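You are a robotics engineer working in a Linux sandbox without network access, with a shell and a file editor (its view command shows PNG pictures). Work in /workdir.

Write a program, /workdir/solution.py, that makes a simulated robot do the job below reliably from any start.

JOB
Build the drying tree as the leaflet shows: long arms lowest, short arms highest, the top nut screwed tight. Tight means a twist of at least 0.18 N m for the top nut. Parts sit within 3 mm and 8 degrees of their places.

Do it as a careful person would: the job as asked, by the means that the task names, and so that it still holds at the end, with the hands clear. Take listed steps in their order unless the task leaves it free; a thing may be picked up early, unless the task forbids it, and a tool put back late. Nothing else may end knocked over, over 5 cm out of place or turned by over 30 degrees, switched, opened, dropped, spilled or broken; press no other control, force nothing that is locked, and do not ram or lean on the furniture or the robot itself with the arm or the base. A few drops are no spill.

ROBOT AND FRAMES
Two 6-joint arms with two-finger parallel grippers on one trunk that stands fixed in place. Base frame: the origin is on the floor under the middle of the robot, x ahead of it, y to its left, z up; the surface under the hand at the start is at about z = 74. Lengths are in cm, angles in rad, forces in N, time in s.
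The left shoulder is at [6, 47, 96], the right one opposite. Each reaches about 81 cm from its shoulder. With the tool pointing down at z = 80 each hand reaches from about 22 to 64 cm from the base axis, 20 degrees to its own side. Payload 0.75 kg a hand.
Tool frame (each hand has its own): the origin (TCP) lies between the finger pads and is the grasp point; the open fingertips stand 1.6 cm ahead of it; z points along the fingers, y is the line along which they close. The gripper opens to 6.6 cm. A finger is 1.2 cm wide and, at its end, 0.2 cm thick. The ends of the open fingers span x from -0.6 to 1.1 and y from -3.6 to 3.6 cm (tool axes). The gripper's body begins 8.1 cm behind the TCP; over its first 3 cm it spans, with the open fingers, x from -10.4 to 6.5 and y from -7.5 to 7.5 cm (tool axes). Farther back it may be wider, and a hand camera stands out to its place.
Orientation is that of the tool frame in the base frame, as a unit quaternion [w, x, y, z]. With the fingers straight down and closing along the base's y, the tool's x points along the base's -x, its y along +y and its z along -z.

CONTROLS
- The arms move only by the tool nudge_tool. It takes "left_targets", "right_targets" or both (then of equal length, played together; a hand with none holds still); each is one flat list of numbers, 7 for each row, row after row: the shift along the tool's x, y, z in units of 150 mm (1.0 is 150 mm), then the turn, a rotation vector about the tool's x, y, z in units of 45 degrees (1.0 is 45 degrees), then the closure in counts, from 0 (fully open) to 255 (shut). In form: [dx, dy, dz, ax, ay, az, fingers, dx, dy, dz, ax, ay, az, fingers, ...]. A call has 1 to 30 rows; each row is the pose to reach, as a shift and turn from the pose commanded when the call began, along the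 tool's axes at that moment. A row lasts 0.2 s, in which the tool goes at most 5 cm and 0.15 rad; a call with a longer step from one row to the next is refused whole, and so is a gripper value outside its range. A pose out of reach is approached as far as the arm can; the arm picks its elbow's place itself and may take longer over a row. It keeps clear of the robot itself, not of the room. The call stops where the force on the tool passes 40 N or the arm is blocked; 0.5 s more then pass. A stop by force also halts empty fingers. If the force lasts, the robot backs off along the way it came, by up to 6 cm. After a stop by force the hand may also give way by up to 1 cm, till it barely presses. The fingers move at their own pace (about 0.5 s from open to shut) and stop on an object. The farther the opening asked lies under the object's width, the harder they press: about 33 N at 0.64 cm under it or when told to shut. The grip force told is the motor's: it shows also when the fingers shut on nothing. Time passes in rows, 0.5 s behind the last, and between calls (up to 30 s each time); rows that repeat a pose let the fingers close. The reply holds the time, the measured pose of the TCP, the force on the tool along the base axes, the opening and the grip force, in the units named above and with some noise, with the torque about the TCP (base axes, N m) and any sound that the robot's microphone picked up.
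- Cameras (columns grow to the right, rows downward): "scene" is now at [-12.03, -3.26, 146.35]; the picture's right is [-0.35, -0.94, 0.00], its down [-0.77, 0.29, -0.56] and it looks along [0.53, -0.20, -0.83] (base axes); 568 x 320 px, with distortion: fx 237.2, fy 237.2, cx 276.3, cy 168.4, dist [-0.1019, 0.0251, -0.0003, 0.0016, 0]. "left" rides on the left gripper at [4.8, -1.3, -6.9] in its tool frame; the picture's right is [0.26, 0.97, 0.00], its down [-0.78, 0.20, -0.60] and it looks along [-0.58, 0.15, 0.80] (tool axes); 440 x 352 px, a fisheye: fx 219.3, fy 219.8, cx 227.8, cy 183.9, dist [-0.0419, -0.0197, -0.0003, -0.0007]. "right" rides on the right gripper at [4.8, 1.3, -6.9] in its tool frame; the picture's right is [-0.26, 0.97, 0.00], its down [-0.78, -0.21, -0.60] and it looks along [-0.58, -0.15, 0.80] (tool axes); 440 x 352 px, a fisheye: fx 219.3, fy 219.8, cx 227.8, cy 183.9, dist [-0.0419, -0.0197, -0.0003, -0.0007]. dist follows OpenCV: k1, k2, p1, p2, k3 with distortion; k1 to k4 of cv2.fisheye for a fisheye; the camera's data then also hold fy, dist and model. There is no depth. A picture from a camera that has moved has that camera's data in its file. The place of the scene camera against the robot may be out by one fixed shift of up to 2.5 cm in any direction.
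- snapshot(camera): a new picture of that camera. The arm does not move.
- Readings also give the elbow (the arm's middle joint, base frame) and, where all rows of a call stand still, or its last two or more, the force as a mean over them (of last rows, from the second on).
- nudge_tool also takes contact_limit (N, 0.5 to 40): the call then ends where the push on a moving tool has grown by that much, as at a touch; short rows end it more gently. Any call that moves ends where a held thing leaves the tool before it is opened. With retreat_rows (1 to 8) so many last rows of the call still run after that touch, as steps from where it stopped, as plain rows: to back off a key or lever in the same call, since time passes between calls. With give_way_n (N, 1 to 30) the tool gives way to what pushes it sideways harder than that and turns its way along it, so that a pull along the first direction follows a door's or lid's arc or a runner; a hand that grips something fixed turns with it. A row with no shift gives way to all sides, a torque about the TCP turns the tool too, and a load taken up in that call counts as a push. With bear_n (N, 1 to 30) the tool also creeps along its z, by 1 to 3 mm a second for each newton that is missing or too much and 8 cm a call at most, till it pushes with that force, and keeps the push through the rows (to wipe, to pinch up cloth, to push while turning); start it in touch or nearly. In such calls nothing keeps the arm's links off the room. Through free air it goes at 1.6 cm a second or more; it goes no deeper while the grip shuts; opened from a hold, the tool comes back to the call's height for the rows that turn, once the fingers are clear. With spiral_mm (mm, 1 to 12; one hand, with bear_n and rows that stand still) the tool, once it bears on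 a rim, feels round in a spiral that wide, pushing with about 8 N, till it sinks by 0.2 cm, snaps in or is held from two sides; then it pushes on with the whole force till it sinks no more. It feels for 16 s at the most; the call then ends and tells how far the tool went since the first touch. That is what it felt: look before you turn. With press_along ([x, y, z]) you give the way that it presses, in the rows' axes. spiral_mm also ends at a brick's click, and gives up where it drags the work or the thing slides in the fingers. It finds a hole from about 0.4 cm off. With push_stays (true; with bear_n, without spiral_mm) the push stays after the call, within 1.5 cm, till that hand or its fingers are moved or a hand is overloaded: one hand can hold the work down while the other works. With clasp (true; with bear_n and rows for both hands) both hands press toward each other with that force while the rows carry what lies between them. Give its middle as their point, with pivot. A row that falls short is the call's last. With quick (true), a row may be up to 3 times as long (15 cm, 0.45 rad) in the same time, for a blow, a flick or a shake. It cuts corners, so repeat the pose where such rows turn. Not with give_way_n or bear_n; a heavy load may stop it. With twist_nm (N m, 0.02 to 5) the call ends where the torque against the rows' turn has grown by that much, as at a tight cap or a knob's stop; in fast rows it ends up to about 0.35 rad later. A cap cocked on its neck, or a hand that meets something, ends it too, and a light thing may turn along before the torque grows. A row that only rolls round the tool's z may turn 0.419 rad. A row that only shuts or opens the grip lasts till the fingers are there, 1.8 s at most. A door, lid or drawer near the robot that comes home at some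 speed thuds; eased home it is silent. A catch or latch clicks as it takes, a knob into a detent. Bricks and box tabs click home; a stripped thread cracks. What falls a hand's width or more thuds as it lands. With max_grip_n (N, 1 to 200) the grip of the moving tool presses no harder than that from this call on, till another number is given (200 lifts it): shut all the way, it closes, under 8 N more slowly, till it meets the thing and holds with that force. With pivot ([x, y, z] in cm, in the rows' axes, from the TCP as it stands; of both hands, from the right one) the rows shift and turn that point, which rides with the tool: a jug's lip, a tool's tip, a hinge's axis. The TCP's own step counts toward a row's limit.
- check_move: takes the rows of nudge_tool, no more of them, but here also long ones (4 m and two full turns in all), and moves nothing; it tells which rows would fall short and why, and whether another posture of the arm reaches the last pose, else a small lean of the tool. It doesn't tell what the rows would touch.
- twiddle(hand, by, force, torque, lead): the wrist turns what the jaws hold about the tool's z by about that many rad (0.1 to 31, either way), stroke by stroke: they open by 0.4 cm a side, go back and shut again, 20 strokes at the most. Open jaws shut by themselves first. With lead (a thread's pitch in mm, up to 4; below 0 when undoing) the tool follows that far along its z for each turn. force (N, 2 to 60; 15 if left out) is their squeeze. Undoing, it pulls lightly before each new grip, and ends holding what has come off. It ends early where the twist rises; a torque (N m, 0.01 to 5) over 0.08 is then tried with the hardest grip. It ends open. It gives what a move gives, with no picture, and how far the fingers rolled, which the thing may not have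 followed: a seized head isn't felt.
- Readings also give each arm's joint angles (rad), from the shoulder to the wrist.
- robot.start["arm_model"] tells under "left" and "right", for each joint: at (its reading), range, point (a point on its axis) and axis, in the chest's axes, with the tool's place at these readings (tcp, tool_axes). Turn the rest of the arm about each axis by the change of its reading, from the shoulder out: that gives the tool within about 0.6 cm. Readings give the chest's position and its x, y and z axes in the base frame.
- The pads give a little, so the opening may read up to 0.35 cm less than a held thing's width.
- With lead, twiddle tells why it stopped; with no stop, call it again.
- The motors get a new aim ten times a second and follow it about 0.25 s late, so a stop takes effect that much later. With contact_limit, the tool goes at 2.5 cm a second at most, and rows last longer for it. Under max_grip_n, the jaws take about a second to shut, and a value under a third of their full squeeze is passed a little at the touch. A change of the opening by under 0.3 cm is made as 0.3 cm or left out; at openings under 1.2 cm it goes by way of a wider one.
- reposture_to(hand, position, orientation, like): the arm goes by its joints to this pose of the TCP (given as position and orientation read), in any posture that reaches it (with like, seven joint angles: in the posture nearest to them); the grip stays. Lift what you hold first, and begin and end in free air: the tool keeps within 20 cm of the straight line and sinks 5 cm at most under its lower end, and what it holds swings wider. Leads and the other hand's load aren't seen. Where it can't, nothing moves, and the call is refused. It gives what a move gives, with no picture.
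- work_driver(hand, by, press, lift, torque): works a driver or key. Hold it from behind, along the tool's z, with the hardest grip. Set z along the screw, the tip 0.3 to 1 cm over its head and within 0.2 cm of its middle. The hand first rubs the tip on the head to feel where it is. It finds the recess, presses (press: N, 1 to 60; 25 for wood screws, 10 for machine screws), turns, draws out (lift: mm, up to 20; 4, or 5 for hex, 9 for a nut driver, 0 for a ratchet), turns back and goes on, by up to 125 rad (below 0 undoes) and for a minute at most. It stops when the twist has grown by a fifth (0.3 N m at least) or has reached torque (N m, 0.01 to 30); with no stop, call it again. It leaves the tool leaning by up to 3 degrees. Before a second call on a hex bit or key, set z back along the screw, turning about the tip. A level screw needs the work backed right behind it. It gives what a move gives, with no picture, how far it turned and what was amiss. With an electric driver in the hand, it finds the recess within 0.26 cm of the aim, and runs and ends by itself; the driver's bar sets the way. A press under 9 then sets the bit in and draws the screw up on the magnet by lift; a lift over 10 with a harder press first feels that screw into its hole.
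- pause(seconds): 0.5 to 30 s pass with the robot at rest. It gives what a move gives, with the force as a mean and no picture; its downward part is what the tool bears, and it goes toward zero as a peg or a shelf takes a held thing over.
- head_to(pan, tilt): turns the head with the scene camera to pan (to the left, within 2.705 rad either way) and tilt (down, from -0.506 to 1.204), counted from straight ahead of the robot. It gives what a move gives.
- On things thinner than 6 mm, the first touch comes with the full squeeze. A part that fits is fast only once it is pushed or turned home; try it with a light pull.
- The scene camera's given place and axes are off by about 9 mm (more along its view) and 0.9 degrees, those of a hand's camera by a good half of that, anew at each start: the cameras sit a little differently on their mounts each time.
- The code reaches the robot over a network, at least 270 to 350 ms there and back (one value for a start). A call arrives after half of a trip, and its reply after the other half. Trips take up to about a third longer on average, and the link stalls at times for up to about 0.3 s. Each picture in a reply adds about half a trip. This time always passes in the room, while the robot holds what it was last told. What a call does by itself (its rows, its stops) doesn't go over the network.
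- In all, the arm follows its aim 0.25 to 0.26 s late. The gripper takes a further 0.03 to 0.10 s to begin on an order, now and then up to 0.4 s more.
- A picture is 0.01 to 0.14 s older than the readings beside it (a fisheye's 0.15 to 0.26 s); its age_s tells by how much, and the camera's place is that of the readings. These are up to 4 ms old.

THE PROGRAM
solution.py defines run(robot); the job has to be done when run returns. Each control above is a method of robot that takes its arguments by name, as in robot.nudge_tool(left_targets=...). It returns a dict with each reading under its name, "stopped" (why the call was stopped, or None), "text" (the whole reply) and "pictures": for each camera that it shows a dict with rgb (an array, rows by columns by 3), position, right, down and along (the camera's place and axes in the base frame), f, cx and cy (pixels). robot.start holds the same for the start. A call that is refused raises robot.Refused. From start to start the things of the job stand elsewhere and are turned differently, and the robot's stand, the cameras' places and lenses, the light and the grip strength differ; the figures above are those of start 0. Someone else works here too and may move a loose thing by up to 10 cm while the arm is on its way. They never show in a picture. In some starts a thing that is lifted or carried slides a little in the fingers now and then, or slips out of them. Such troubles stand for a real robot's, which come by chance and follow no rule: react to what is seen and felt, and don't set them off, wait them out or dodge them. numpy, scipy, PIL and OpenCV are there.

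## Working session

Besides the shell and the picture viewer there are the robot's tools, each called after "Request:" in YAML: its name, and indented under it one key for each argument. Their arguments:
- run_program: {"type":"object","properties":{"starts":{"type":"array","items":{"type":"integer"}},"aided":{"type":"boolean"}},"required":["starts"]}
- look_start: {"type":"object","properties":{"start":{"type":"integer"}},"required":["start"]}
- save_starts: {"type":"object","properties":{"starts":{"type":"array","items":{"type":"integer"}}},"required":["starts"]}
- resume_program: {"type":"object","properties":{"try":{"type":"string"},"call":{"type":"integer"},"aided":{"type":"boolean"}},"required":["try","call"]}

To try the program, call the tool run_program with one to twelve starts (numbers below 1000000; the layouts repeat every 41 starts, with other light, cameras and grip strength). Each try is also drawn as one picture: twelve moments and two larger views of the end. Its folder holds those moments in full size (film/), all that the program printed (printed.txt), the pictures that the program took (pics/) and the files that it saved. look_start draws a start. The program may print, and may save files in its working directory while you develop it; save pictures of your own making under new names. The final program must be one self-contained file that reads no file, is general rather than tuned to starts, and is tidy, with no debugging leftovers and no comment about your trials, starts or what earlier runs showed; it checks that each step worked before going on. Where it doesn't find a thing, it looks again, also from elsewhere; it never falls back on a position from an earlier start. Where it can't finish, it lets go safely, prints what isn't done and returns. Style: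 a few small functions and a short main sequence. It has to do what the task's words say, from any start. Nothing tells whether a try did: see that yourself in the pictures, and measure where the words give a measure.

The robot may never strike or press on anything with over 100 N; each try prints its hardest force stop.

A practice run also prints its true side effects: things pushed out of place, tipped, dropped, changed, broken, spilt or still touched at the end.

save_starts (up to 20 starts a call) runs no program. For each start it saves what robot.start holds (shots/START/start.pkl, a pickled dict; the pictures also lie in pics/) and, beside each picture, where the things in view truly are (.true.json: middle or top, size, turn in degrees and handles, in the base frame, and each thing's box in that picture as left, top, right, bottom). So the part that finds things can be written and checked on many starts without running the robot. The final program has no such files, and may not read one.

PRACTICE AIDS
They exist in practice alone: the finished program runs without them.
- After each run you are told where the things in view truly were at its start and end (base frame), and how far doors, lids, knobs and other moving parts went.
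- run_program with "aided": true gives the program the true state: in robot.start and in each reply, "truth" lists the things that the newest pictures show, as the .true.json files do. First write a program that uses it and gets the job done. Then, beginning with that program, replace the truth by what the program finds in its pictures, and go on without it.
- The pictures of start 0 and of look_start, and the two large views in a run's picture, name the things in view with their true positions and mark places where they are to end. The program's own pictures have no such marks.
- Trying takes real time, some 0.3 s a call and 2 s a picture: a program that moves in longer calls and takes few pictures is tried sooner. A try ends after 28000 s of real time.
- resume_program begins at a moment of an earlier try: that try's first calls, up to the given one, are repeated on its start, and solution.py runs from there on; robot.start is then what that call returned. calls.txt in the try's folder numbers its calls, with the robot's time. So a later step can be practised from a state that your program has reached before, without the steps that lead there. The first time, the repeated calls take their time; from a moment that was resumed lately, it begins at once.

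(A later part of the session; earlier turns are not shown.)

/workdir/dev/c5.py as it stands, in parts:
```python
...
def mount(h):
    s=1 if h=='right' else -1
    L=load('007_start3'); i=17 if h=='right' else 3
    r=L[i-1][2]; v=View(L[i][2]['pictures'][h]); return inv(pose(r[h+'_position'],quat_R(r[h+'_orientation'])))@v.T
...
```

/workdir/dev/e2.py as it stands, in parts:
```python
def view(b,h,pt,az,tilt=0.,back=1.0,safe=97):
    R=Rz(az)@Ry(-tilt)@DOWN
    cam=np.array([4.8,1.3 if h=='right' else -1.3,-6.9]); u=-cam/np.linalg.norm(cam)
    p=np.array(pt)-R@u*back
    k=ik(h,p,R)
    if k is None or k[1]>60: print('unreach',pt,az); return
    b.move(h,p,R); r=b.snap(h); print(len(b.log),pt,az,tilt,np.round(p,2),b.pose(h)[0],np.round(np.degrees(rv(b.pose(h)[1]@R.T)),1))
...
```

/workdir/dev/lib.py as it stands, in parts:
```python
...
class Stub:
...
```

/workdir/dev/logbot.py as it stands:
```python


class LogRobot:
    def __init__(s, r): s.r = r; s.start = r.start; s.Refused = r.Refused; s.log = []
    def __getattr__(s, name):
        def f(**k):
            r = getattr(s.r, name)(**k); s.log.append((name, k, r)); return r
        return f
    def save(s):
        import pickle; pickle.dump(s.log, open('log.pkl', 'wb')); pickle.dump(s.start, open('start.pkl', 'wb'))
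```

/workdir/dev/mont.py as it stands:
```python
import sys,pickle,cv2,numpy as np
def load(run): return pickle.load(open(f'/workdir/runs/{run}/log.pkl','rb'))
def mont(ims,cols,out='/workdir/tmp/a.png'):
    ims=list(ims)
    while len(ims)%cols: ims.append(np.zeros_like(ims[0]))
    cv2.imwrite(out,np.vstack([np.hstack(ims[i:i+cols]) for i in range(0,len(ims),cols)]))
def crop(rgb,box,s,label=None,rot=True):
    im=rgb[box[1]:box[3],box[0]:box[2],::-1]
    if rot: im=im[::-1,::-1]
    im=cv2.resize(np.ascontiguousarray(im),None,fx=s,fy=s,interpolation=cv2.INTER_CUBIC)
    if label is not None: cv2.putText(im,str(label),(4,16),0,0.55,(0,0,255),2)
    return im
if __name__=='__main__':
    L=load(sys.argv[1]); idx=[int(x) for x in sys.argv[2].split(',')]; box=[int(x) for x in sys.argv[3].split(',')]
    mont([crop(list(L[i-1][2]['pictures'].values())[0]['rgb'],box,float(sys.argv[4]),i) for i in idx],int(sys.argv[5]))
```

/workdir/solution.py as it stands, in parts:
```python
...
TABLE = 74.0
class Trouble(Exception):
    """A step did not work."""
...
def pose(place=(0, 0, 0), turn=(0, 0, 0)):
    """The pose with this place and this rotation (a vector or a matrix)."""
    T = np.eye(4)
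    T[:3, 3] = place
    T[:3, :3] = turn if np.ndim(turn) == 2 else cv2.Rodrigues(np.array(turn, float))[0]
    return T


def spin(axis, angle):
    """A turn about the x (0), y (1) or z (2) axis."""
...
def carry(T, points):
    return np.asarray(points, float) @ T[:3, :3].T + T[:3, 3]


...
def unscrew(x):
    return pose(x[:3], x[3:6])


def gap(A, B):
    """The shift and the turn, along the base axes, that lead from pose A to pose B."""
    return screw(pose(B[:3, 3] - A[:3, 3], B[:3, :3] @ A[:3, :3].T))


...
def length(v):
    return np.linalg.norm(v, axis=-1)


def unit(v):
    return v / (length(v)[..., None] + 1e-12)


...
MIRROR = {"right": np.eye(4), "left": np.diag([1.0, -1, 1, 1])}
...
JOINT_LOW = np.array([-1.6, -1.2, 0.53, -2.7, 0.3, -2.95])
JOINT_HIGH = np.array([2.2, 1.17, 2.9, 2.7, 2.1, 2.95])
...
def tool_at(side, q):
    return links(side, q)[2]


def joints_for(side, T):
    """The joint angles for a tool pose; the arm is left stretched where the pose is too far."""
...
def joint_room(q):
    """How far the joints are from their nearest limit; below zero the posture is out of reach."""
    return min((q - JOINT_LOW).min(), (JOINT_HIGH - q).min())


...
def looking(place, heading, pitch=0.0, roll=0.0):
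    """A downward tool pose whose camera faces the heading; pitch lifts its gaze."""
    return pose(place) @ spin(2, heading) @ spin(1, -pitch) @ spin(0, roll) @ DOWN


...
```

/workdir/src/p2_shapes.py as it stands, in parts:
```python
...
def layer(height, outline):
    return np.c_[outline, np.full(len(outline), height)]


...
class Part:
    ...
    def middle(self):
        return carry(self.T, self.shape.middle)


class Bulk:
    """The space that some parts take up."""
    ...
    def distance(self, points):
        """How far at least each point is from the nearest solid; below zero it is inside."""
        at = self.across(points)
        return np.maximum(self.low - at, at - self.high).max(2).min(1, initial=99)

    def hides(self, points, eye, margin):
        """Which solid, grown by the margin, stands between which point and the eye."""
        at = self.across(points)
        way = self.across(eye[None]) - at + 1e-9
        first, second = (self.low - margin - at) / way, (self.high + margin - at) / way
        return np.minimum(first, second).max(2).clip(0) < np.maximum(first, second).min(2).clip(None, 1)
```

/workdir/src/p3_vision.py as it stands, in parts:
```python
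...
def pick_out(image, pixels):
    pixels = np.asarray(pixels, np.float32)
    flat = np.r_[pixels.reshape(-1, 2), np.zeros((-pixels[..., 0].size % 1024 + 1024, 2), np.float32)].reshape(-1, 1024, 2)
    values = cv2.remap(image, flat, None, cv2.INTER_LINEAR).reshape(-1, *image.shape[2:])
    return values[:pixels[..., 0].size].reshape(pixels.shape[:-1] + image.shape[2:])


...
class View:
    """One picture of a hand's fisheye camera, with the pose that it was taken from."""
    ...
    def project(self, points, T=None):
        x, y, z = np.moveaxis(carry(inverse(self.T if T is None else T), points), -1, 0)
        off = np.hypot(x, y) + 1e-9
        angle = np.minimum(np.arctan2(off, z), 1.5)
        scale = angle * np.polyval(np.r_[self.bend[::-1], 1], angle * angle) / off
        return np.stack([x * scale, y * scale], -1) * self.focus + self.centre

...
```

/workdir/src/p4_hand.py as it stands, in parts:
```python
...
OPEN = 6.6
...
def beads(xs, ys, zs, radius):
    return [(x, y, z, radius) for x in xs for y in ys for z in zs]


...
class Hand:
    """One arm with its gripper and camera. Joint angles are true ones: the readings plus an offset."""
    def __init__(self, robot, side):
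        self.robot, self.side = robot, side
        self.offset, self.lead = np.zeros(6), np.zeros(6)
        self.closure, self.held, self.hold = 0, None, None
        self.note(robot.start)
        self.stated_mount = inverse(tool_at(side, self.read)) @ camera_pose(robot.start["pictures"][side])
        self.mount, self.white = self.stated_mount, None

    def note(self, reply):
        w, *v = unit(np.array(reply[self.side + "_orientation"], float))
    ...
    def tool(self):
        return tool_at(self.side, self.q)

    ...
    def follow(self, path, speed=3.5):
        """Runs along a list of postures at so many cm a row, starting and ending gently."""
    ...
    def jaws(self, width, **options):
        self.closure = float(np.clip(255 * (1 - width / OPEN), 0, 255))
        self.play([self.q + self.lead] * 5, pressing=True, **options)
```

View /workdir/tmp/a.png

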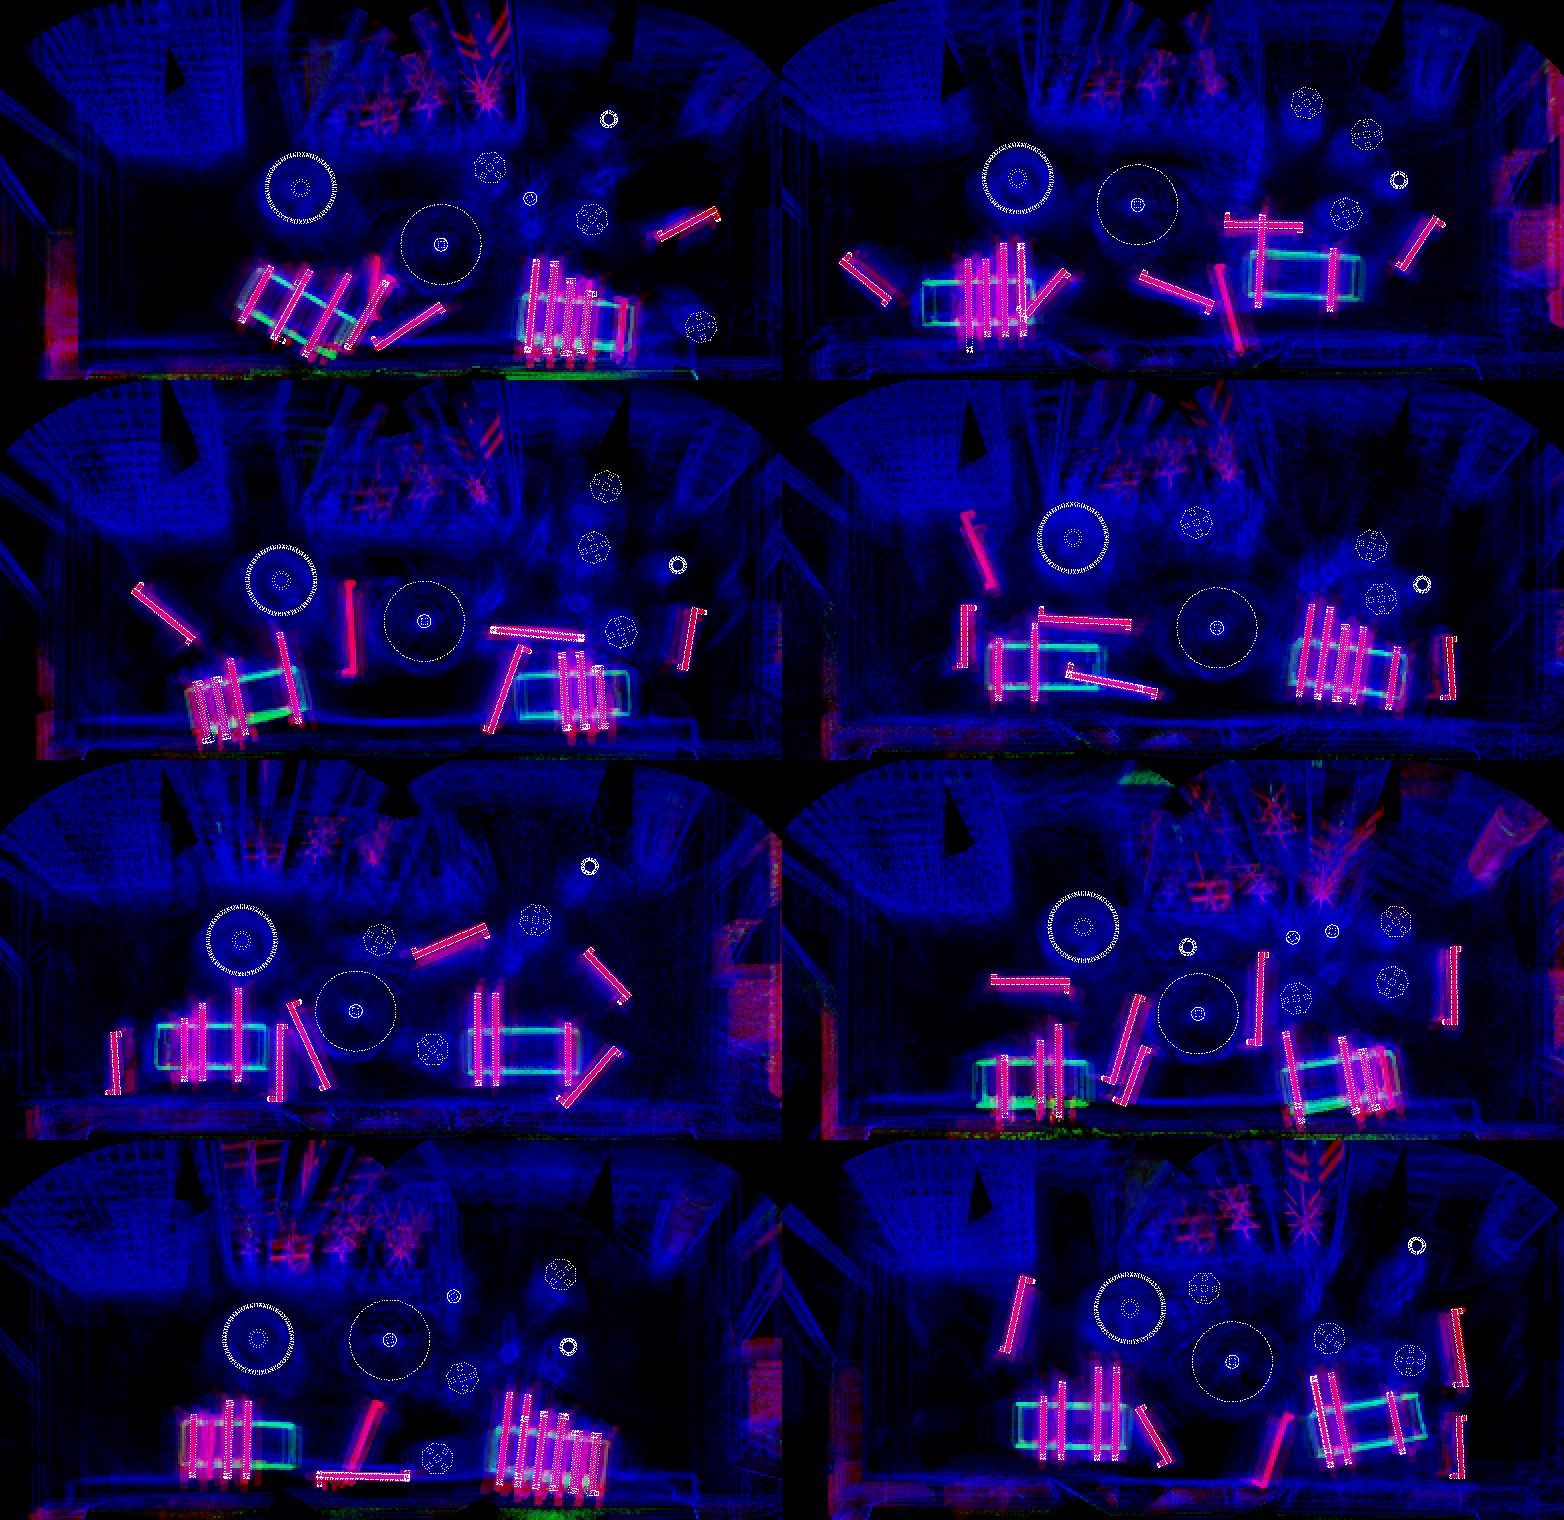

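```bash
cd /workdir && cat > src/p7_scene.py <<'E'


# ------------------------------------------------------------------ keeping clear of things

PLATE_EDGE, PLATE_TOP = 19.0, 83.5  # the plate that carries the arms
BASES = np.array(beads([6], (-47, 47), (86, 93), 10.5))


class Scene:
    """The hands and all that is known of the table: the parts, and other things as (top, distance map)."""

    def __init__(self, robot):
        self.robot = robot
        self.hands = [Hand(robot, "left"), Hand(robot, "right")]
        self.parts, self.tree = [], []
        self.things = [(TABLE + 13, np.zeros(SPOTS.shape[:2])), (TABLE + 30, (66 - SPOTS[..., 0]).clip(0))]
        self.chance = np.random.default_rng(0)

    def other(self, hand):
        return self.hands[hand is self.hands[0]]

    def look(self, hand):
        return View(self.robot.snapshot(camera=hand.side)["pictures"][hand.side], hand, self.other(hand).balls())


class Space:
    """Where one arm may go with its jaws at some width and something in them, while the other stands still."""

    def __init__(self, scene, hand, width=None, load=None, ignore=(), other=None):
        self.scene, self.hand, self.width = scene, hand, hand.width if width is None else width
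        part, hold = load or (hand.held, hand.hold)
        self.load = carry(hold, part.shape.skin) if part else np.zeros((0, 3))
        self.bulk = Bulk([p for p in scene.parts if p is not part and p not in ignore])
        self.other = scene.other(hand).balls() if other is None else other

    def gaps(self, balls):
        points, cell = balls[:, :3], np.clip(((balls[:, :2] - CORNER) / CELL).round().astype(int), 0, np.array(SPOTS.shape[:2]) - 1)
        gaps = [points[:, 2] - TABLE, self.bulk.distance(points), np.maximum(points[:, 0] - PLATE_EDGE, points[:, 2] - PLATE_TOP)]
        gaps += [np.hypot(distance[tuple(cell.T)], (points[:, 2] - top).clip(0)) for top, distance in self.scene.things]
        if len(self.other):
            gaps.append((cdist(points, self.other[:, :3]) - self.other[:, 3]).min(1))
        return np.minimum.reduce(gaps) - balls[:, 3]

    def clearance(self, q):
        """How near the arm, or its load, comes to anything; far below zero if the posture is out of reach."""
        if joint_room(q) < 0:
            return -9.0
        balls = self.hand.balls(q, self.width)
        load = layer(0.1, carry(tool_at(self.hand.side, q), self.load))
        outer, own = np.r_[balls[:-14], load], np.r_[balls[-9:], BASES]
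        itself = (cdist(outer[:, :3], own[:, :3]) - own[:, 3] - outer[:, 3:]).min()
        return min(self.gaps(np.r_[balls[:-3], load]).min(), itself)

    def passable(self, start, end, margin):
        """Whether the straight way between two postures keeps the margin."""
        far, done = abs(end - start) @ [70, 70, 50, 28, 38, 20] + 1e-9, 0.0
        while done < far:
            spare = self.clearance(start + (end - start) * done / far) - margin
            if spare < 0:
                return False
            done += max(1.5 * spare, 0.8)
        return True

    def route(self, goal, margin=2.0):
        """Postures that lead to the goal: straight if that is free, else by two trees of random steps."""
        start, chance = self.hand.q.clip(JOINT_LOW, JOINT_HIGH), self.scene.chance
        ends = [self.way_out(q, margin) for q in (start, goal)]
        margin = min(margin, *(self.clearance(end[-1]) - 0.05 for end in ends))
        trees = [[end] for end in ends]
        for turn in range(1500):
            near, other = trees[turn % 2], trees[1 - turn % 2]
            paths = [near[-1], min(other, key=lambda path: length(path[-1] - near[-1][-1]))]
            if (turn < 2 or grown) and self.passable(paths[0][-1], paths[1][-1], margin):
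                return self.shortened(paths[turn % 2] + paths[1 - turn % 2][::-1], margin)
            aim = joints_for(self.hand.side, looking((chance.uniform(15, 55), chance.uniform(-10, 70) * -MIRROR[self.hand.side][1, 1],
                                                      chance.uniform(90, 125)), chance.uniform(-3, 3), *chance.normal(0, 0.6, 2)))
            path = min(near, key=lambda path: length(path[-1] - aim))
            step = path[-1] + (aim - path[-1]) * min(1, 0.7 / length(aim - path[-1]))
            grown = self.passable(path[-1], step, margin) and self.clearance(step) > margin
            if grown:
                near.append(path + [step])
        raise Trouble(f"no free way for the {self.hand.side} hand")

    def way_out(self, q, margin):
        """From a posture that is near something, a short straight move to one that is not."""
        tight, T = self.clearance(q), tool_at(self.hand.side, q)
        if tight < margin:
            for far, way in itertools.product((2, 4, 7), (UP, -T[:3, 2], unit(UP - T[:3, 2]), *np.eye(3)[:2], *-np.eye(3)[:2])):
                end = joints_for(self.hand.side, pose(far * way) @ T)
                if self.clearance(end) > margin and self.passable(q, end, min(tight, 1) - 0.15):
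                    return [q, end]
        return [q]

    def shortened(self, path, margin):
        for skip in range(len(path) - 1, 1, -1):
            for k in range(len(path) - skip):
                if self.clearance(path[k + skip]) > margin and self.passable(path[k], path[k + skip], margin):
                    return self.shortened(path[:k + 1] + path[k + skip:], margin)
        return path[1:]


def travel(scene, hand, goal):
    for posture in Space(scene, hand).route(goal):
        hand.follow([posture])


def park(scene, hand):
    """Takes a hand out to its own side."""
    mirror = MIRROR[hand.side]
    for height in (100, 108):
        q = joints_for(hand.side, mirror @ looking((32, -60, height), -0.4) @ mirror)
        if Space(scene, hand).clearance(q) > 2:
            return travel(scene, hand, q)


# ------------------------------------------------------------------ choosing where to look from

GAZE = spin(1, 0.3)  # turns the tool so that the picture's free middle points along z


def insight(view, T, spots, bulk):
    """What a picture from the camera pose T tells of each spot: a 3 x 3 information matrix."""
    sight = spots - T[:3, 3]
    seen = pick_out(view.clear, view.project(spots, T)) * ~bulk.hides(spots, T[:3, 3], 0).any(1)
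    way = unit(sight)
    return (seen * np.minimum(1, (22 / length(sight)) ** 2))[:, None, None] * (np.eye(3) - way[:, None] * way[..., None])


def viewpoints(scene, hand, spots, count, distances, rises=(0.7, 1.5), known=(), margin=3.0):
    """Postures from which the hand's camera adds most to what the known pictures tell of some spots."""
    space, bulk, chance, choices = Space(scene, hand), Bulk(scene.parts), scene.chance, []
    for _ in range(6000):
        gaze = looking(spots[chance.integers(len(spots))], chance.uniform(-np.pi, np.pi), np.pi / 2 - chance.uniform(*rises))
        T = gaze @ pose((0, 0, -chance.uniform(*distances))) @ spin(2, chance.normal(0, 0.5)) @ GAZE @ pose(-hand.mount[:3, 3])
        q = joints_for(hand.side, T)
        if joint_room(q) > 0.08 and space.clearance(q) > margin:
            eye = T @ hand.mount
            sight = insight(hand.blank, eye, spots, bulk)
            way = unit(spots - eye[:3, 3])
            along = np.einsum("sk,bk->sb", way, space.other[:, :3] - eye[:3, 3]).clip(0, length(spots - eye[:3, 3])[:, None])
            blocked = (length(eye[:3, 3] + along[..., None] * way[:, None] - space.other[:, :3]) < space.other[:, 3] + 0.5).any(1)
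            choices.append((q, sight * ~blocked[:, None, None]))
            if len(choices) >= 120 + 30 * count:
                break
    told, chosen = sum((insight(view, view.T, spots, bulk) for view in known), 0.15 * np.eye(3)), []
    for _ in range(min(count, len(choices))):
        q, sight = max(choices, key=lambda choice: np.log(np.linalg.det(told + choice[1])).mean())
        told, chosen = told + sight, chosen + [q]
    return chosen


def look_over(scene, hand, spots, count, distances=(24, 32), **limits):
    """Pictures of some spots from several sides."""
    postures, views = viewpoints(scene, hand, spots, count, distances, **limits), []
    while postures:
        travel(scene, hand, postures.pop(np.argmin([abs(q - hand.q).max() for q in postures])))
        views.append(scene.look(hand))
    return views


def survey(scene):
    """Pictures of the whole table; each hand takes its own side and the middle."""
    spots, views = layer(TABLE + 1.5, np.mgrid[22:76:4, -66:22:4].reshape(2, -1).T), []
    for hand in scene.hands:
        hand.jaws(OPEN)
        park(scene, hand)
    for hand in scene.hands:
        views += look_over(scene, hand, carry(MIRROR[hand.side], spots), 13)
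        park(scene, hand)
    return views
E
python3 - <<'E'
s=open('/workdir/src/p4_hand.py').read()
s=s.replace('''        self.mount, self.white = self.stated_mount, None
''','''        self.mount, self.white = self.stated_mount, None
        self.blank = View(robot.start["pictures"][side], self)  # shows what the open fingers hide
''')
open('/workdir/src/p4_hand.py','w').write(s)
E
cat > dev/build.sh <<'E'
#!/bin/bash
# dev/build.sh            -> final solution ; dev/build.sh dev/x.py -> src without main + dev logger + script
cd /workdir
if [ -z "$1" ]; then cat src/p*.py > solution.py; else cat $(ls src/p*.py | grep -v p9_main) dev/logbot.py "$@" > solution.py; fi
python3 -m py_compile solution.py && wc -l solution.py
E
chmod +x dev/build.sh
cat > dev/e6.py <<'E'

def run(robot):
    import time; t=time.time()
    robot=LogRobot(robot); scene=Scene(robot)
    try: survey(scene)
    finally: robot.save(); print('calls',len(robot.log),'clock',robot.log[-1][2].get('clock'),'real',time.time()-t,'cpu',time.process_time())
E
cat > dev/fake.py <<'E'
class Fake:
    """kinematic stand-in for the robot: no pictures change"""
    def __init__(s,run):
        s.start=Stub(run).start; s.r=dict(s.start); s.n=0; s.rows=0; s.T={}
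        for h in ('left','right'):
            w,*v=unit(np.array(s.start[h+'_orientation'],float)); s.T[h]=pose(s.start[h+'_position'],unit(np.array(v))*2*np.arctan2(length(v),w))
    def nudge_tool(s,**k):
        from scipy.spatial.transform import Rotation as Rot
        s.n+=1
        for h in ('left','right'):
            if h+'_targets' in k:
                R=np.reshape(k[h+'_targets'],(-1,7)); assert len(R)<=30,len(R); s.rows+=len(R); P=[np.eye(4)]+[unscrew(r[:6]*np.repeat([15,np.pi/4],3)) for r in R]
                for a,b in zip(P,P[1:]): g=gap(a,b); assert length(g[:3])<=5 and length(g[3:])<=.15,g
                s.T[h]=s.T[h]@P[-1]; s.r[h+'_position']=s.T[h][:3,3]; s.r[h+'_orientation']=np.roll(Rot.from_matrix(s.T[h][:3,:3]).as_quat(),1); s.r[h+'_grip_width']=6.6*(1-R[-1,6]/255)
        s.r['stopped']=None; return dict(s.r)
    def snapshot(s,camera): return s.start
E
cat > tmp/t.py <<'E'
exec(open('/workdir/dev/lib.py').read()); exec(open('/workdir/dev/fake.py').read())
for run in ('009_start2','009_start17'):
    R=Fake(run); sc=Scene(R); t=time.time(); o=Scene.look
    def look(s,h): print(h.side,h.tool[:3,3],h.q,R.n); return o(s,h)
    Scene.look=look; survey(sc); Scene.look=o; print(time.time()-t,R.n,R.rows)
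E
python3 tmp/t.py
```

```text
left [37.95 42.82 92.52] [ 0.18  0.08  1.95 -0.08  1.27 -1.34] 5
left [43.78 52.48 93.87] [-0.1   0.28  1.62 -0.08  1.46 -1.6 ] 6
left [43.19 51.59 93.58] [-0.08  0.27  1.65 -0.08  1.45 -1.59] 7
left [41.59 60.87 95.96] [-0.46  0.13  1.75  0.17  1.28 -2.  ] 8
left [27.39 53.24 91.66] [-0.11 -0.33  2.42 -0.22  1.06 -1.47] 9
left [57.78 35.93 93.26] [ 0.26  0.53  1.25 -0.15  1.2  -2.46] 10
left [54.1  20.23 93.47] [ 0.56  0.65  1.02 -0.13  1.36 -2.33] 11
left [28.06 15.49 93.09] [ 0.97  0.19  1.77 -0.03  1.22  0.51] 13
left [27.56  7.03 93.94] [ 1.16  0.33  1.54 -0.2   1.22  1.01] 14
left [38.86  8.06 94.43] [0.83 0.48 1.29 0.1  1.26 1.53] 15
left [40.79  2.03 92.99] [ 0.93  0.77  0.82 -0.05  1.47  1.46] 16
left [36.5   1.57 98.56] [0.94 0.66 0.83 0.12 1.57 2.21] 17
left [57.56 43.46 96.82] [-0.    0.47  1.23  0.19  1.3   2.56] 18
right [ 26.55 -39.93  94.46] [ 0.17 -0.57  2.51  0.22  0.98 -0.09] 20
right [ 32.19 -45.2   93.86] [ 0.22 -0.17  2.2  -0.21  1.22 -1.15] 21
right [ 38.13 -42.93  93.41] [ 0.2  -0.06  2.08 -0.14  1.08 -1.28] 22
right [ 39.77 -59.68  94.99] [-0.35  0.24  1.65 -0.02  1.52 -1.78] 23
right [ 44.25 -58.81  93.47] [-0.45  0.21  1.76  0.33  1.21 -2.01] 24
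right [ 49.49 -57.21  93.1 ] [-0.33  0.44  1.41  0.23  1.43 -2.26] 25
right [ 57.32 -36.8   92.24] [ 0.21  0.49  1.35 -0.05  1.1  -2.84] 26
right [ 57.08 -37.24  92.47] [ 0.2   0.47  1.36 -0.05  1.1  -2.83] 27
right [35.96 -8.36 94.27] [ 0.96  0.65  1.   -0.12  1.69  0.42] 29
right [27.67 -2.18 94.36] [ 1.16  0.41  1.4  -0.1   1.18  0.97] 30
right [44.6  -9.96 96.36] [0.72 0.48 1.23 0.14 1.21 1.35] 31
right [33.86  3.81 95.42] [ 1.14  0.63  1.02 -0.22  1.22  1.8 ] 32
right [29.66  1.77 93.24] [ 1.29  0.82  0.79 -0.48  1.67  1.2 ] 33
2.659428834915161 35 380
left [37.98 42.83 92.55] [ 0.18  0.08  1.95 -0.08  1.27 -1.34] 5
left [43.78 52.49 93.92] [-0.1   0.28  1.62 -0.08  1.46 -1.6 ] 6
left [43.18 51.56 93.61] [-0.08  0.27  1.65 -0.08  1.45 -1.59] 7
left [41.57 60.86 95.99] [-0.46  0.13  1.75  0.17  1.28 -2.  ] 8
left [27.38 53.22 91.69] [-0.11 -0.33  2.42 -0.22  1.06 -1.47] 9
left [57.75 35.95 93.29] [ 0.26  0.52  1.25 -0.15  1.2  -2.46] 10
left [54.08 20.25 93.49] [ 0.56  0.65  1.03 -0.13  1.36 -2.33] 11
left [28.07 15.47 93.11] [ 0.97  0.19  1.77 -0.03  1.22  0.51] 13
left [27.56  7.01 93.97] [ 1.16  0.33  1.54 -0.2   1.22  1.01] 14
left [38.88  8.05 94.46] [0.83 0.48 1.29 0.1  1.26 1.53] 15
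left [40.8   2.02 93.02] [ 0.93  0.77  0.82 -0.05  1.47  1.46] 16
left [36.53  1.59 98.58] [0.93 0.66 0.83 0.12 1.57 2.21] 17
left [57.56 43.49 96.85] [-0.    0.47  1.23  0.19  1.3   2.56] 18
right [ 26.34 -40.14  94.46] [ 0.15 -0.57  2.51  0.22  0.99 -0.11] 20
right [ 32.24 -45.2   93.89] [ 0.22 -0.17  2.19 -0.22  1.22 -1.15] 21
right [ 39.86 -59.56  94.87] [-0.35  0.24  1.65 -0.01  1.51 -1.78] 22
right [ 44.28 -58.84  93.47] [-0.45  0.21  1.75  0.33  1.21 -2.01] 23
right [ 49.53 -57.23  93.1 ] [-0.33  0.44  1.41  0.23  1.43 -2.26] 24
right [ 57.35 -36.77  92.25] [ 0.22  0.49  1.35 -0.05  1.1  -2.84] 25
right [ 57.1  -37.21  92.48] [ 0.2   0.48  1.36 -0.05  1.1  -2.83] 26
right [ 50.91 -20.33  94.55] [ 0.56  0.73  0.84 -0.07  1.69 -1.96] 27
right [35.83 -8.61 95.19] [ 0.96  0.62  1.02 -0.13  1.69  0.42] 28
right [ 46.22 -19.4   94.78] [0.54 0.55 1.15 0.16 1.54 0.95] 29
right [27.46 -2.   94.6 ] [ 1.17  0.41  1.4  -0.12  1.18  0.97] 30
right [29.73  2.02 92.9 ] [ 1.29  0.85  0.76 -0.48  1.68  1.21] 31
right [34.88  3.21 96.74] [ 1.12  0.61  1.02 -0.21  1.22  1.8 ] 32
2.6332404613494873 34 362
```

```bash
cd /workdir && python3 - <<'E'
s=open('/workdir/src/p7_scene.py').read()
s=s.replace("choices.append((q, sight * ~blocked[:, None, None]))","choices.append((q, sight * ~blocked[:, None, None], eye[:3, 3]))")
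s=s.replace('''    for _ in range(min(count, len(choices))):
        q, sight = max(choices, key=lambda choice: np.log(np.linalg.det(told + choice[1])).mean())
        told, chosen = told + sight, chosen + [q]
''','''    while choices and len(chosen) < count:
        q, sight, eye = max(choices, key=lambda choice: np.log(np.linalg.det(told + choice[1])).mean())
        told, chosen = told + sight, chosen + [q]
        choices = [choice for choice in choices if length(choice[2] - eye) > 0.42 * distances[0]]
''')
open('/workdir/src/p7_scene.py','w').write(s)
E
python3 tmp/t.py | head -27; dev/build.sh dev/e6.py
```

```text
left [40.17 19.45 92.98] [0.63 0.46 1.37 0.1  1.51 0.11] 5
left [27.11  7.77 94.43] [ 1.16  0.3   1.57 -0.2   1.22  1.02] 6
left [38.99  7.75 94.17] [0.83 0.49 1.27 0.1  1.26 1.53] 7
left [55.28  9.21 93.84] [0.62 0.81 0.74 0.11 1.27 1.56] 8
left [ 20.31 -10.04  93.86] [ 1.41  0.77  0.81 -0.25  1.39  1.46] 9
left [27.91 32.68 92.89] [ 0.73 -0.4   2.47 -0.28  0.8   0.87] 10
left [37.71 42.86 92.52] [ 0.17  0.07  1.96 -0.07  1.27 -1.33] 11
left [43.45 52.26 93.48] [-0.09  0.28  1.64 -0.09  1.45 -1.6 ] 12
left [41.59 60.96 96.02] [-0.46  0.13  1.75  0.16  1.28 -2.  ] 13
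left [56.25 42.32 98.31] [ 0.15  0.53  1.07 -0.14  1.54 -1.74] 14
left [53.94 20.22 93.45] [ 0.56  0.64  1.04 -0.14  1.35 -2.35] 15
left [57.2  36.9  93.75] [ 0.25  0.49  1.29 -0.16  1.19 -2.45] 16
left [27.19 53.13 91.55] [-0.11 -0.33  2.43 -0.22  1.05 -1.46] 17
right [ 26.55 -39.93  94.46] [ 0.17 -0.57  2.51  0.22  0.98 -0.09] 19
right [ 24.34 -12.28  94.34] [ 1.23  0.27  1.64 -0.3   1.4   0.57] 20
right [28.31 -2.07 94.19] [ 1.15  0.43  1.38 -0.1   1.18  0.97] 21
right [36.18 -8.43 94.76] [ 0.96  0.65  0.99 -0.13  1.7   0.41] 22
right [ 45.7  -19.39  94.52] [0.55 0.54 1.17 0.15 1.53 0.97] 23
right [34.1   4.09 96.84] [ 1.14  0.61  1.01 -0.23  1.21  1.8 ] 24
right [ 37.78 -42.49  93.33] [ 0.22 -0.06  2.08 -0.14  1.08 -1.28] 26
right [ 29.44 -53.17  94.22] [-0.07 -0.21  2.23 -0.23  1.27 -1.35] 27
right [ 40.49 -59.23  94.91] [-0.33  0.25  1.63 -0.01  1.52 -1.78] 28
right [ 48.08 -48.67  95.04] [-0.02  0.29  1.55 -0.04  1.36 -1.41] 29
right [ 51.76 -22.71  92.07] [ 0.32  0.79  0.88  0.44  1.7  -1.97] 30
right [ 49.57 -57.5   92.48] [-0.34  0.45  1.41  0.24  1.42 -2.26] 32
right [ 57.05 -36.29  92.17] [ 0.23  0.49  1.35 -0.06  1.1  -2.84] 33
2.601072072982788 35 417
924 solution.py
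```

Request:
run_program:
  starts: [2,3,17,40,37,12]
  aided: true

```text
start 2: the program ran to its end; ended at 129 s after 61 calls; force stops 0; side effects: none; picture: runs/010_start2/film.png
truly, at the start (base frame, cm): drying tree foot middle [42.4, -10.4, 76.9], turned -88.0 degrees; drip dish middle [53.9, 17.5, 74.8], turned 70.0 degrees; post middle [51.4, -28.2, 80.1], turned -100.0 degrees; hub middle [57.6, -20.2, 75.0], turned -131.0 degrees; long arm middle [28.6, 5.0, 74.8], turned -31.0 degrees; long arm middle [30.1, -28.4, 76.5], turned -6.0 degrees; long arm middle [28.4, 12.4, 76.5], turned -29.0 degrees; long arm middle [29.7, -32.0, 76.5], turned -6.0 degrees; post middle [45.2, -28.6, 80.1], turned -104.0 degrees; hub middle [25.6, -61.9, 75.0], turned -78.0 degrees; medium arm middle [26.5, -3.6, 74.6], turned -56.0 degrees; medium arm middle [27.8, -35.4, 76.5], turned -6.0 degrees; medium arm middle [30.6, 19.5, 76.5], turned -29.0 degrees; medium arm middle [27.5, -39.0, 76.5], turned -6.0 degrees; threaded top post middle [55.1, -43.1, 79.5], turned -89.0 degrees; hub middle [47.1, -40.4, 75.0], turned -131.0 degrees
truly, at the end (base frame, cm): drying tree foot middle [42.4, -10.4, 76.9], turned -88.0 degrees; drip dish middle [53.9, 17.5, 74.8], turned 70.0 degrees; post middle [51.4, -28.2, 80.1], turned -100.0 degrees; hub middle [57.6, -20.2, 75.0], turned -131.0 degrees; long arm middle [28.6, 5.0, 74.8], turned -31.0 degrees; long arm middle [30.1, -28.4, 76.5], turned -6.0 degrees; long arm middle [28.4, 12.4, 76.5], turned -29.0 degrees; long arm middle [29.7, -32.0, 76.5], turned -6.0 degrees; post middle [45.2, -28.6, 80.1], turned -104.0 degrees; hub middle [25.6, -61.9, 75.0], turned -78.0 degrees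; medium arm middle [26.5, -3.6, 74.6], turned -56.0 degrees; medium arm middle [27.8, -35.4, 76.5], turned -6.0 degrees; medium arm middle [30.6, 19.5, 76.5], turned -29.0 degrees; medium arm middle [27.5, -39.0, 76.5], turned -6.0 degrees; threaded top post middle [55.1, -43.1, 79.5], turned -89.0 degrees; hub middle [47.1, -40.4, 75.0], turned -131.0 degrees
calls 61 clock 128.4 real 83.73225378990173 cpu 3.04958007

start 3: the program ran to its end; ended at 127 s after 61 calls; force stops 0; side effects: none; picture: runs/010_start3/film.png
truly, at the start (base frame, cm): drying tree foot middle [50.7, -0.3, 76.9], turned 95.0 degrees; drip dish middle [51.2, 25.9, 74.8], turned 169.0 degrees; post middle [59.3, -13.1, 80.1], turned -101.0 degrees; hub middle [27.0, -9.6, 75.0], turned -139.0 degrees; long arm middle [23.2, 5.2, 75.5], turned -92.0 degrees; long arm middle [30.9, -23.0, 76.5], turned -7.0 degrees; long arm middle [30.1, 6.2, 74.6], turned -21.0 degrees; long arm middle [30.5, -26.6, 76.5], turned -7.0 degrees; post middle [48.0, -24.1, 80.1], turned -59.0 degrees; hub middle [43.0, -14.7, 75.0], turned 14.0 degrees; medium arm middle [31.1, 28.2, 76.5], turned -2.0 degrees; medium arm middle [28.6, -29.9, 76.5], turned -7.0 degrees; medium arm middle [31.2, 31.8, 76.5], turned -2.0 degrees; medium arm middle [28.1, -33.5, 76.5], turned -7.0 degrees; threaded top post middle [43.7, -33.0, 79.5], turned -82.0 degrees; hub middle [63.5, -34.4, 75.0], turned 41.0 degrees
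truly, at the end (base frame, cm): drying tree foot middle [50.7, -0.3, 76.9], turned 95.0 degrees; drip dish middle [51.2, 25.9, 74.8], turned 169.0 degrees; post middle [59.3, -13.1, 80.1], turned -101.0 degrees; hub middle [27.0, -9.6, 75.0], turned -139.0 degrees; long arm middle [23.2, 5.2, 75.5], turned -92.0 degrees; long arm middle [30.9, -23.0, 76.5], turned -7.0 degrees; long arm middle [30.1, 6.2, 74.6], turned -21.0 degrees; long arm middle [30.5, -26.6, 76.5], turned -7.0 degrees; post middle [48.0, -24.1, 80.1], turned -59.0 degrees; hub middle [43.0, -14.7, 75.0], turned 14.0 degrees; medium arm middle [31.1, 28.2, 76.5], turned -2.0 degrees; medium arm middle [28.6, -29.9, 76.5], turned -7.0 degrees; medium arm middle [31.2, 31.8, 76.5], turned -2.0 degrees; medium arm middle [28.1, -33.5, 76.5], turned -7.0 degrees; threaded top post middle [43.7, -33.0, 79.5], turned -82.0 degrees; hub middle [63.5, -34.4, 75.0], turned 41.0 degrees
calls 61 clock 127.1 real 81.92864227294922 cpu 3.03629185

start 17: the program ran to its end; ended at 114 s after 58 calls; force stops 0; side effects: none; picture: runs/010_start17/film.png
truly, at the start (base frame, cm): drying tree foot middle [50.3, 6.7, 76.9], turned -90.0 degrees; drip dish middle [55.8, 30.4, 74.8], turned -84.0 degrees; post middle [52.9, -14.3, 80.1], turned -112.0 degrees; hub middle [63.8, -39.1, 75.0], turned -174.0 degrees; long arm middle [33.7, 29.8, 76.5], turned 0.0 degrees; long arm middle [38.8, -17.6, 76.5], turned -3.0 degrees; long arm middle [33.6, 33.4, 76.5], turned 0.0 degrees; long arm middle [29.0, -10.9, 74.6], turned 15.0 degrees; post middle [59.4, -16.5, 80.1], turned -81.0 degrees; hub middle [70.2, -27.2, 75.0], turned -147.0 degrees; medium arm middle [32.1,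 36.9, 76.5], turned 0.0 degrees; medium arm middle [32.7, -0.8, 74.6], turned 69.0 degrees; medium arm middle [32.1, 40.5, 76.5], turned 0.0 degrees; medium arm middle [46.5, -18.4, 74.6], turned -92.0 degrees; threaded top post middle [66.2, -14.3, 79.5], turned -117.0 degrees; hub middle [48.1, -34.8, 75.0], turned -67.0 degrees
truly, at the end (base frame, cm): drying tree foot middle [50.3, 6.7, 76.9], turned -90.0 degrees; drip dish middle [55.8, 30.4, 74.8], turned -84.0 degrees; post middle [52.9, -14.3, 80.1], turned -112.0 degrees; hub middle [63.8, -39.1, 75.0], turned -174.0 degrees; long arm middle [33.7, 29.8, 76.5], turned 0.0 degrees; long arm middle [38.8, -17.6, 76.5], turned -3.0 degrees; long arm middle [33.6, 33.4, 76.5], turned 0.0 degrees; long arm middle [29.0, -10.9, 74.6], turned 15.0 degrees; post middle [59.4, -16.5, 80.1], turned -81.0 degrees; hub middle [70.2, -27.2, 75.0], turned -147.0 degrees; medium arm middle [32.1, 36.9, 76.5], turned 0.0 degrees; medium arm middle [32.7, -0.8, 74.6], turned 69.0 degrees; medium arm middle [32.1, 40.5, 76.5], turned 0.0 degrees; medium arm middle [46.5, -18.4, 74.6], turned -92.0 degrees; threaded top post middle [66.2, -14.3, 79.5], turned -117.0 degrees; hub middle [48.1, -34.8, 75.0], turned -67.0 degrees
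calls 58 clock 113.5 real 74.20524454116821 cpu 2.972287375

start 40: the program ran to its end; ended at 123 s after 60 calls; force stops 0; side effects: none; picture: runs/010_start40/film.png
truly, at the start (base frame, cm): drying tree foot middle [42.0, -8.5, 76.9], turned 88.0 degrees; drip dish middle [59.8, 20.3, 74.8], turned 175.0 degrees; post middle [60.9, -14.1, 80.1], turned -124.0 degrees; hub middle [63.0, -4.2, 75.0], turned 110.0 degrees; long arm middle [31.4, 12.3, 75.1], turned -101.0 degrees; long arm middle [37.6, -26.1, 76.5], turned -8.0 degrees; long arm middle [43.8, 17.8, 74.6], turned -92.0 degrees; long arm middle [37.1, -29.7, 76.5], turned -8.0 degrees; post middle [53.0, -31.1, 80.1], turned -89.0 degrees; hub middle [58.5, -39.1, 75.0], turned -13.0 degrees; medium arm middle [57.3, 38.7, 74.6], turned -157.0 degrees; medium arm middle [35.1, -33.0, 76.5], turned -8.0 degrees; medium arm middle [35.0, 27.8, 76.5], turned 0.0 degrees; medium arm middle [34.6, -36.6, 76.5], turned -8.0 degrees; threaded top post middle [50.9, -26.6, 79.5], turned -67.0 degrees; hub middle [48.0, -41.1, 75.0], turned -174.0 degrees
truly, at the end (base frame, cm): drying tree foot middle [42.0, -8.5, 76.9], turned 88.0 degrees; drip dish middle [59.8, 20.3, 74.8], turned 175.0 degrees; post middle [60.9, -14.1, 80.1], turned -124.0 degrees; hub middle [63.0, -4.2, 75.0], turned 110.0 degrees; long arm middle [31.4, 12.3, 75.1], turned -101.0 degrees; long arm middle [37.6, -26.1, 76.5], turned -8.0 degrees; long arm middle [43.8, 17.8, 74.6], turned -92.0 degrees; long arm middle [37.1, -29.7, 76.5], turned -8.0 degrees; post middle [53.0, -31.1, 80.1], turned -89.0 degrees; hub middle [58.5, -39.1, 75.0], turned -13.0 degrees; medium arm middle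 [57.3, 38.7, 74.6], turned -157.0 degrees; medium arm middle [35.1, -33.0, 76.5], turned -8.0 degrees; medium arm middle [35.0, 27.8, 76.5], turned 0.0 degrees; medium arm middle [34.6, -36.6, 76.5], turned -8.0 degrees; threaded top post middle [50.9, -26.6, 79.5], turned -67.0 degrees; hub middle [48.0, -41.1, 75.0], turned -174.0 degrees
calls 60 clock 122.4 real 81.40690612792969 cpu 3.03136258

start 37: the program ran to its end; ended at 130 s after 60 calls; force stops 0; side effects: none; picture: runs/010_start37/film.png
truly, at the start (base frame, cm): drying tree foot middle [43.2, -6.5, 76.9], turned 6.0 degrees; drip dish middle [51.3, 22.0, 74.8], turned 169.0 degrees; post middle [47.5, -19.8, 80.1], turned -60.0 degrees; hub middle [41.3, -45.6, 75.0], turned 112.0 degrees; long arm middle [31.9, 20.3, 76.5], turned 12.0 degrees; long arm middle [40.9, -28.9, 75.1], turned 85.0 degrees; long arm middle [41.9, 8.5, 74.6], turned 4.0 degrees; long arm middle [29.7, -23.1, 74.6], turned 161.0 degrees; post middle [46.9, -37.0, 80.1], turned -79.0 degrees; hub middle [70.0, -42.4, 75.0], turned -26.0 degrees; medium arm middle [44.8, 45.1, 74.6], turned -129.0 degrees; medium arm middle [29.4, -34.3, 76.5], turned 3.0 degrees; medium arm middle [28.2, 30.6, 76.5], turned 12.0 degrees; medium arm middle [29.6, -37.9, 76.5], turned 3.0 degrees; threaded top post middle [59.3, -29.3, 79.5], turned -59.0 degrees; hub middle [58.0, -40.2, 75.0], turned -158.0 degrees
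truly, at the end (base frame, cm): drying tree foot middle [43.2, -6.5, 76.9], turned 6.0 degrees; drip dish middle [51.3, 22.0, 74.8], turned 169.0 degrees; post middle [47.5, -19.8, 80.1], turned -60.0 degrees; hub middle [41.3, -45.6, 75.0], turned 112.0 degrees; long arm middle [31.9, 20.3, 76.5], turned 12.0 degrees; long arm middle [40.9, -28.9, 75.1], turned 85.0 degrees; long arm middle [41.9, 8.5, 74.6], turned 4.0 degrees; long arm middle [29.7, -23.1, 74.6], turned 161.0 degrees; post middle [46.9, -37.0, 80.1], turned -79.0 degrees; hub middle [70.0, -42.4, 75.0], turned -26.0 degrees; medium arm middle [44.8, 45.1, 74.6], turned -129.0 degrees; medium arm middle [29.4, -34.3, 76.5], turned 3.0 degrees; medium arm middle [28.2, 30.6, 76.5], turned 12.0 degrees; medium arm middle [29.6, -37.9, 76.5], turned 3.0 degrees; threaded top post middle [59.3, -29.3, 79.5], turned -59.0 degrees; hub middle [58.0, -40.2, 75.0], turned -158.0 degrees
calls 60 clock 129.9 real 81.31062698364258 cpu 3.008789091

start 12: the program ran to its end; ended at 131 s after 62 calls; force stops 0; side effects: none; picture: runs/010_start12/film.png
truly, at the start (base frame, cm): drying tree foot middle [41.4, 7.3, 76.9], turned -94.0 degrees; drip dish middle [55.4, 30.1, 74.8], turned 180.0 degrees; post middle [67.8, -11.4, 80.1], turned -88.0 degrees; hub middle [55.6, 2.6, 75.0], turned -31.0 degrees; long arm middle [34.6, 16.2, 74.6], turned -155.0 degrees; long arm middle [35.9, -17.1, 76.5], turned 1.0 degrees; long arm middle [36.5, 30.6, 76.5], turned 0.0 degrees; long arm middle [36.0, -20.7, 76.5], turned 1.0 degrees; post middle [51.7, -24.0, 80.1], turned -103.0 degrees; hub middle [59.7, -28.4, 75.0], turned -99.0 degrees; medium arm middle [31.0, 22.8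, 74.6], turned 0.0 degrees; medium arm middle [55.0, -11.5, 74.6], turned 113.0 degrees; medium arm middle [35.0, 37.8, 76.5], turned 0.0 degrees; medium arm middle [28.9, -39.2, 74.6], turned -41.0 degrees; threaded top post middle [70.9, -16.6, 79.5], turned -86.0 degrees; hub middle [33.8, -8.1, 75.0], turned 135.0 degrees
truly, at the end (base frame, cm): drying tree foot middle [41.4, 7.3, 76.9], turned -94.0 degrees; drip dish middle [55.4, 30.1, 74.8], turned 180.0 degrees; post middle [67.8, -11.4, 80.1], turned -88.0 degrees; hub middle [55.6, 2.6, 75.0], turned -31.0 degrees; long arm middle [34.6, 16.2, 74.6], turned -155.0 degrees; long arm middle [35.9, -17.1, 76.5], turned 1.0 degrees; long arm middle [36.5, 30.6, 76.5], turned 0.0 degrees; long arm middle [36.0, -20.7, 76.5], turned 1.0 degrees; post middle [51.7, -24.0, 80.1], turned -103.0 degrees; hub middle [59.7, -28.4, 75.0], turned -99.0 degrees; medium arm middle [31.0, 22.8, 74.6], turned 0.0 degrees; medium arm middle [55.0, -11.5, 74.6], turned 113.0 degrees; medium arm middle [35.0, 37.8, 76.5], turned 0.0 degrees; medium arm middle [28.9, -39.2, 74.6], turned -41.0 degrees; threaded top post middle [70.9, -16.6, 79.5], turned -86.0 degrees; hub middle [33.8, -8.1, 75.0], turned 135.0 degrees
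calls 62 clock 130.6 real 81.87649011611938 cpu 3.028391926
```

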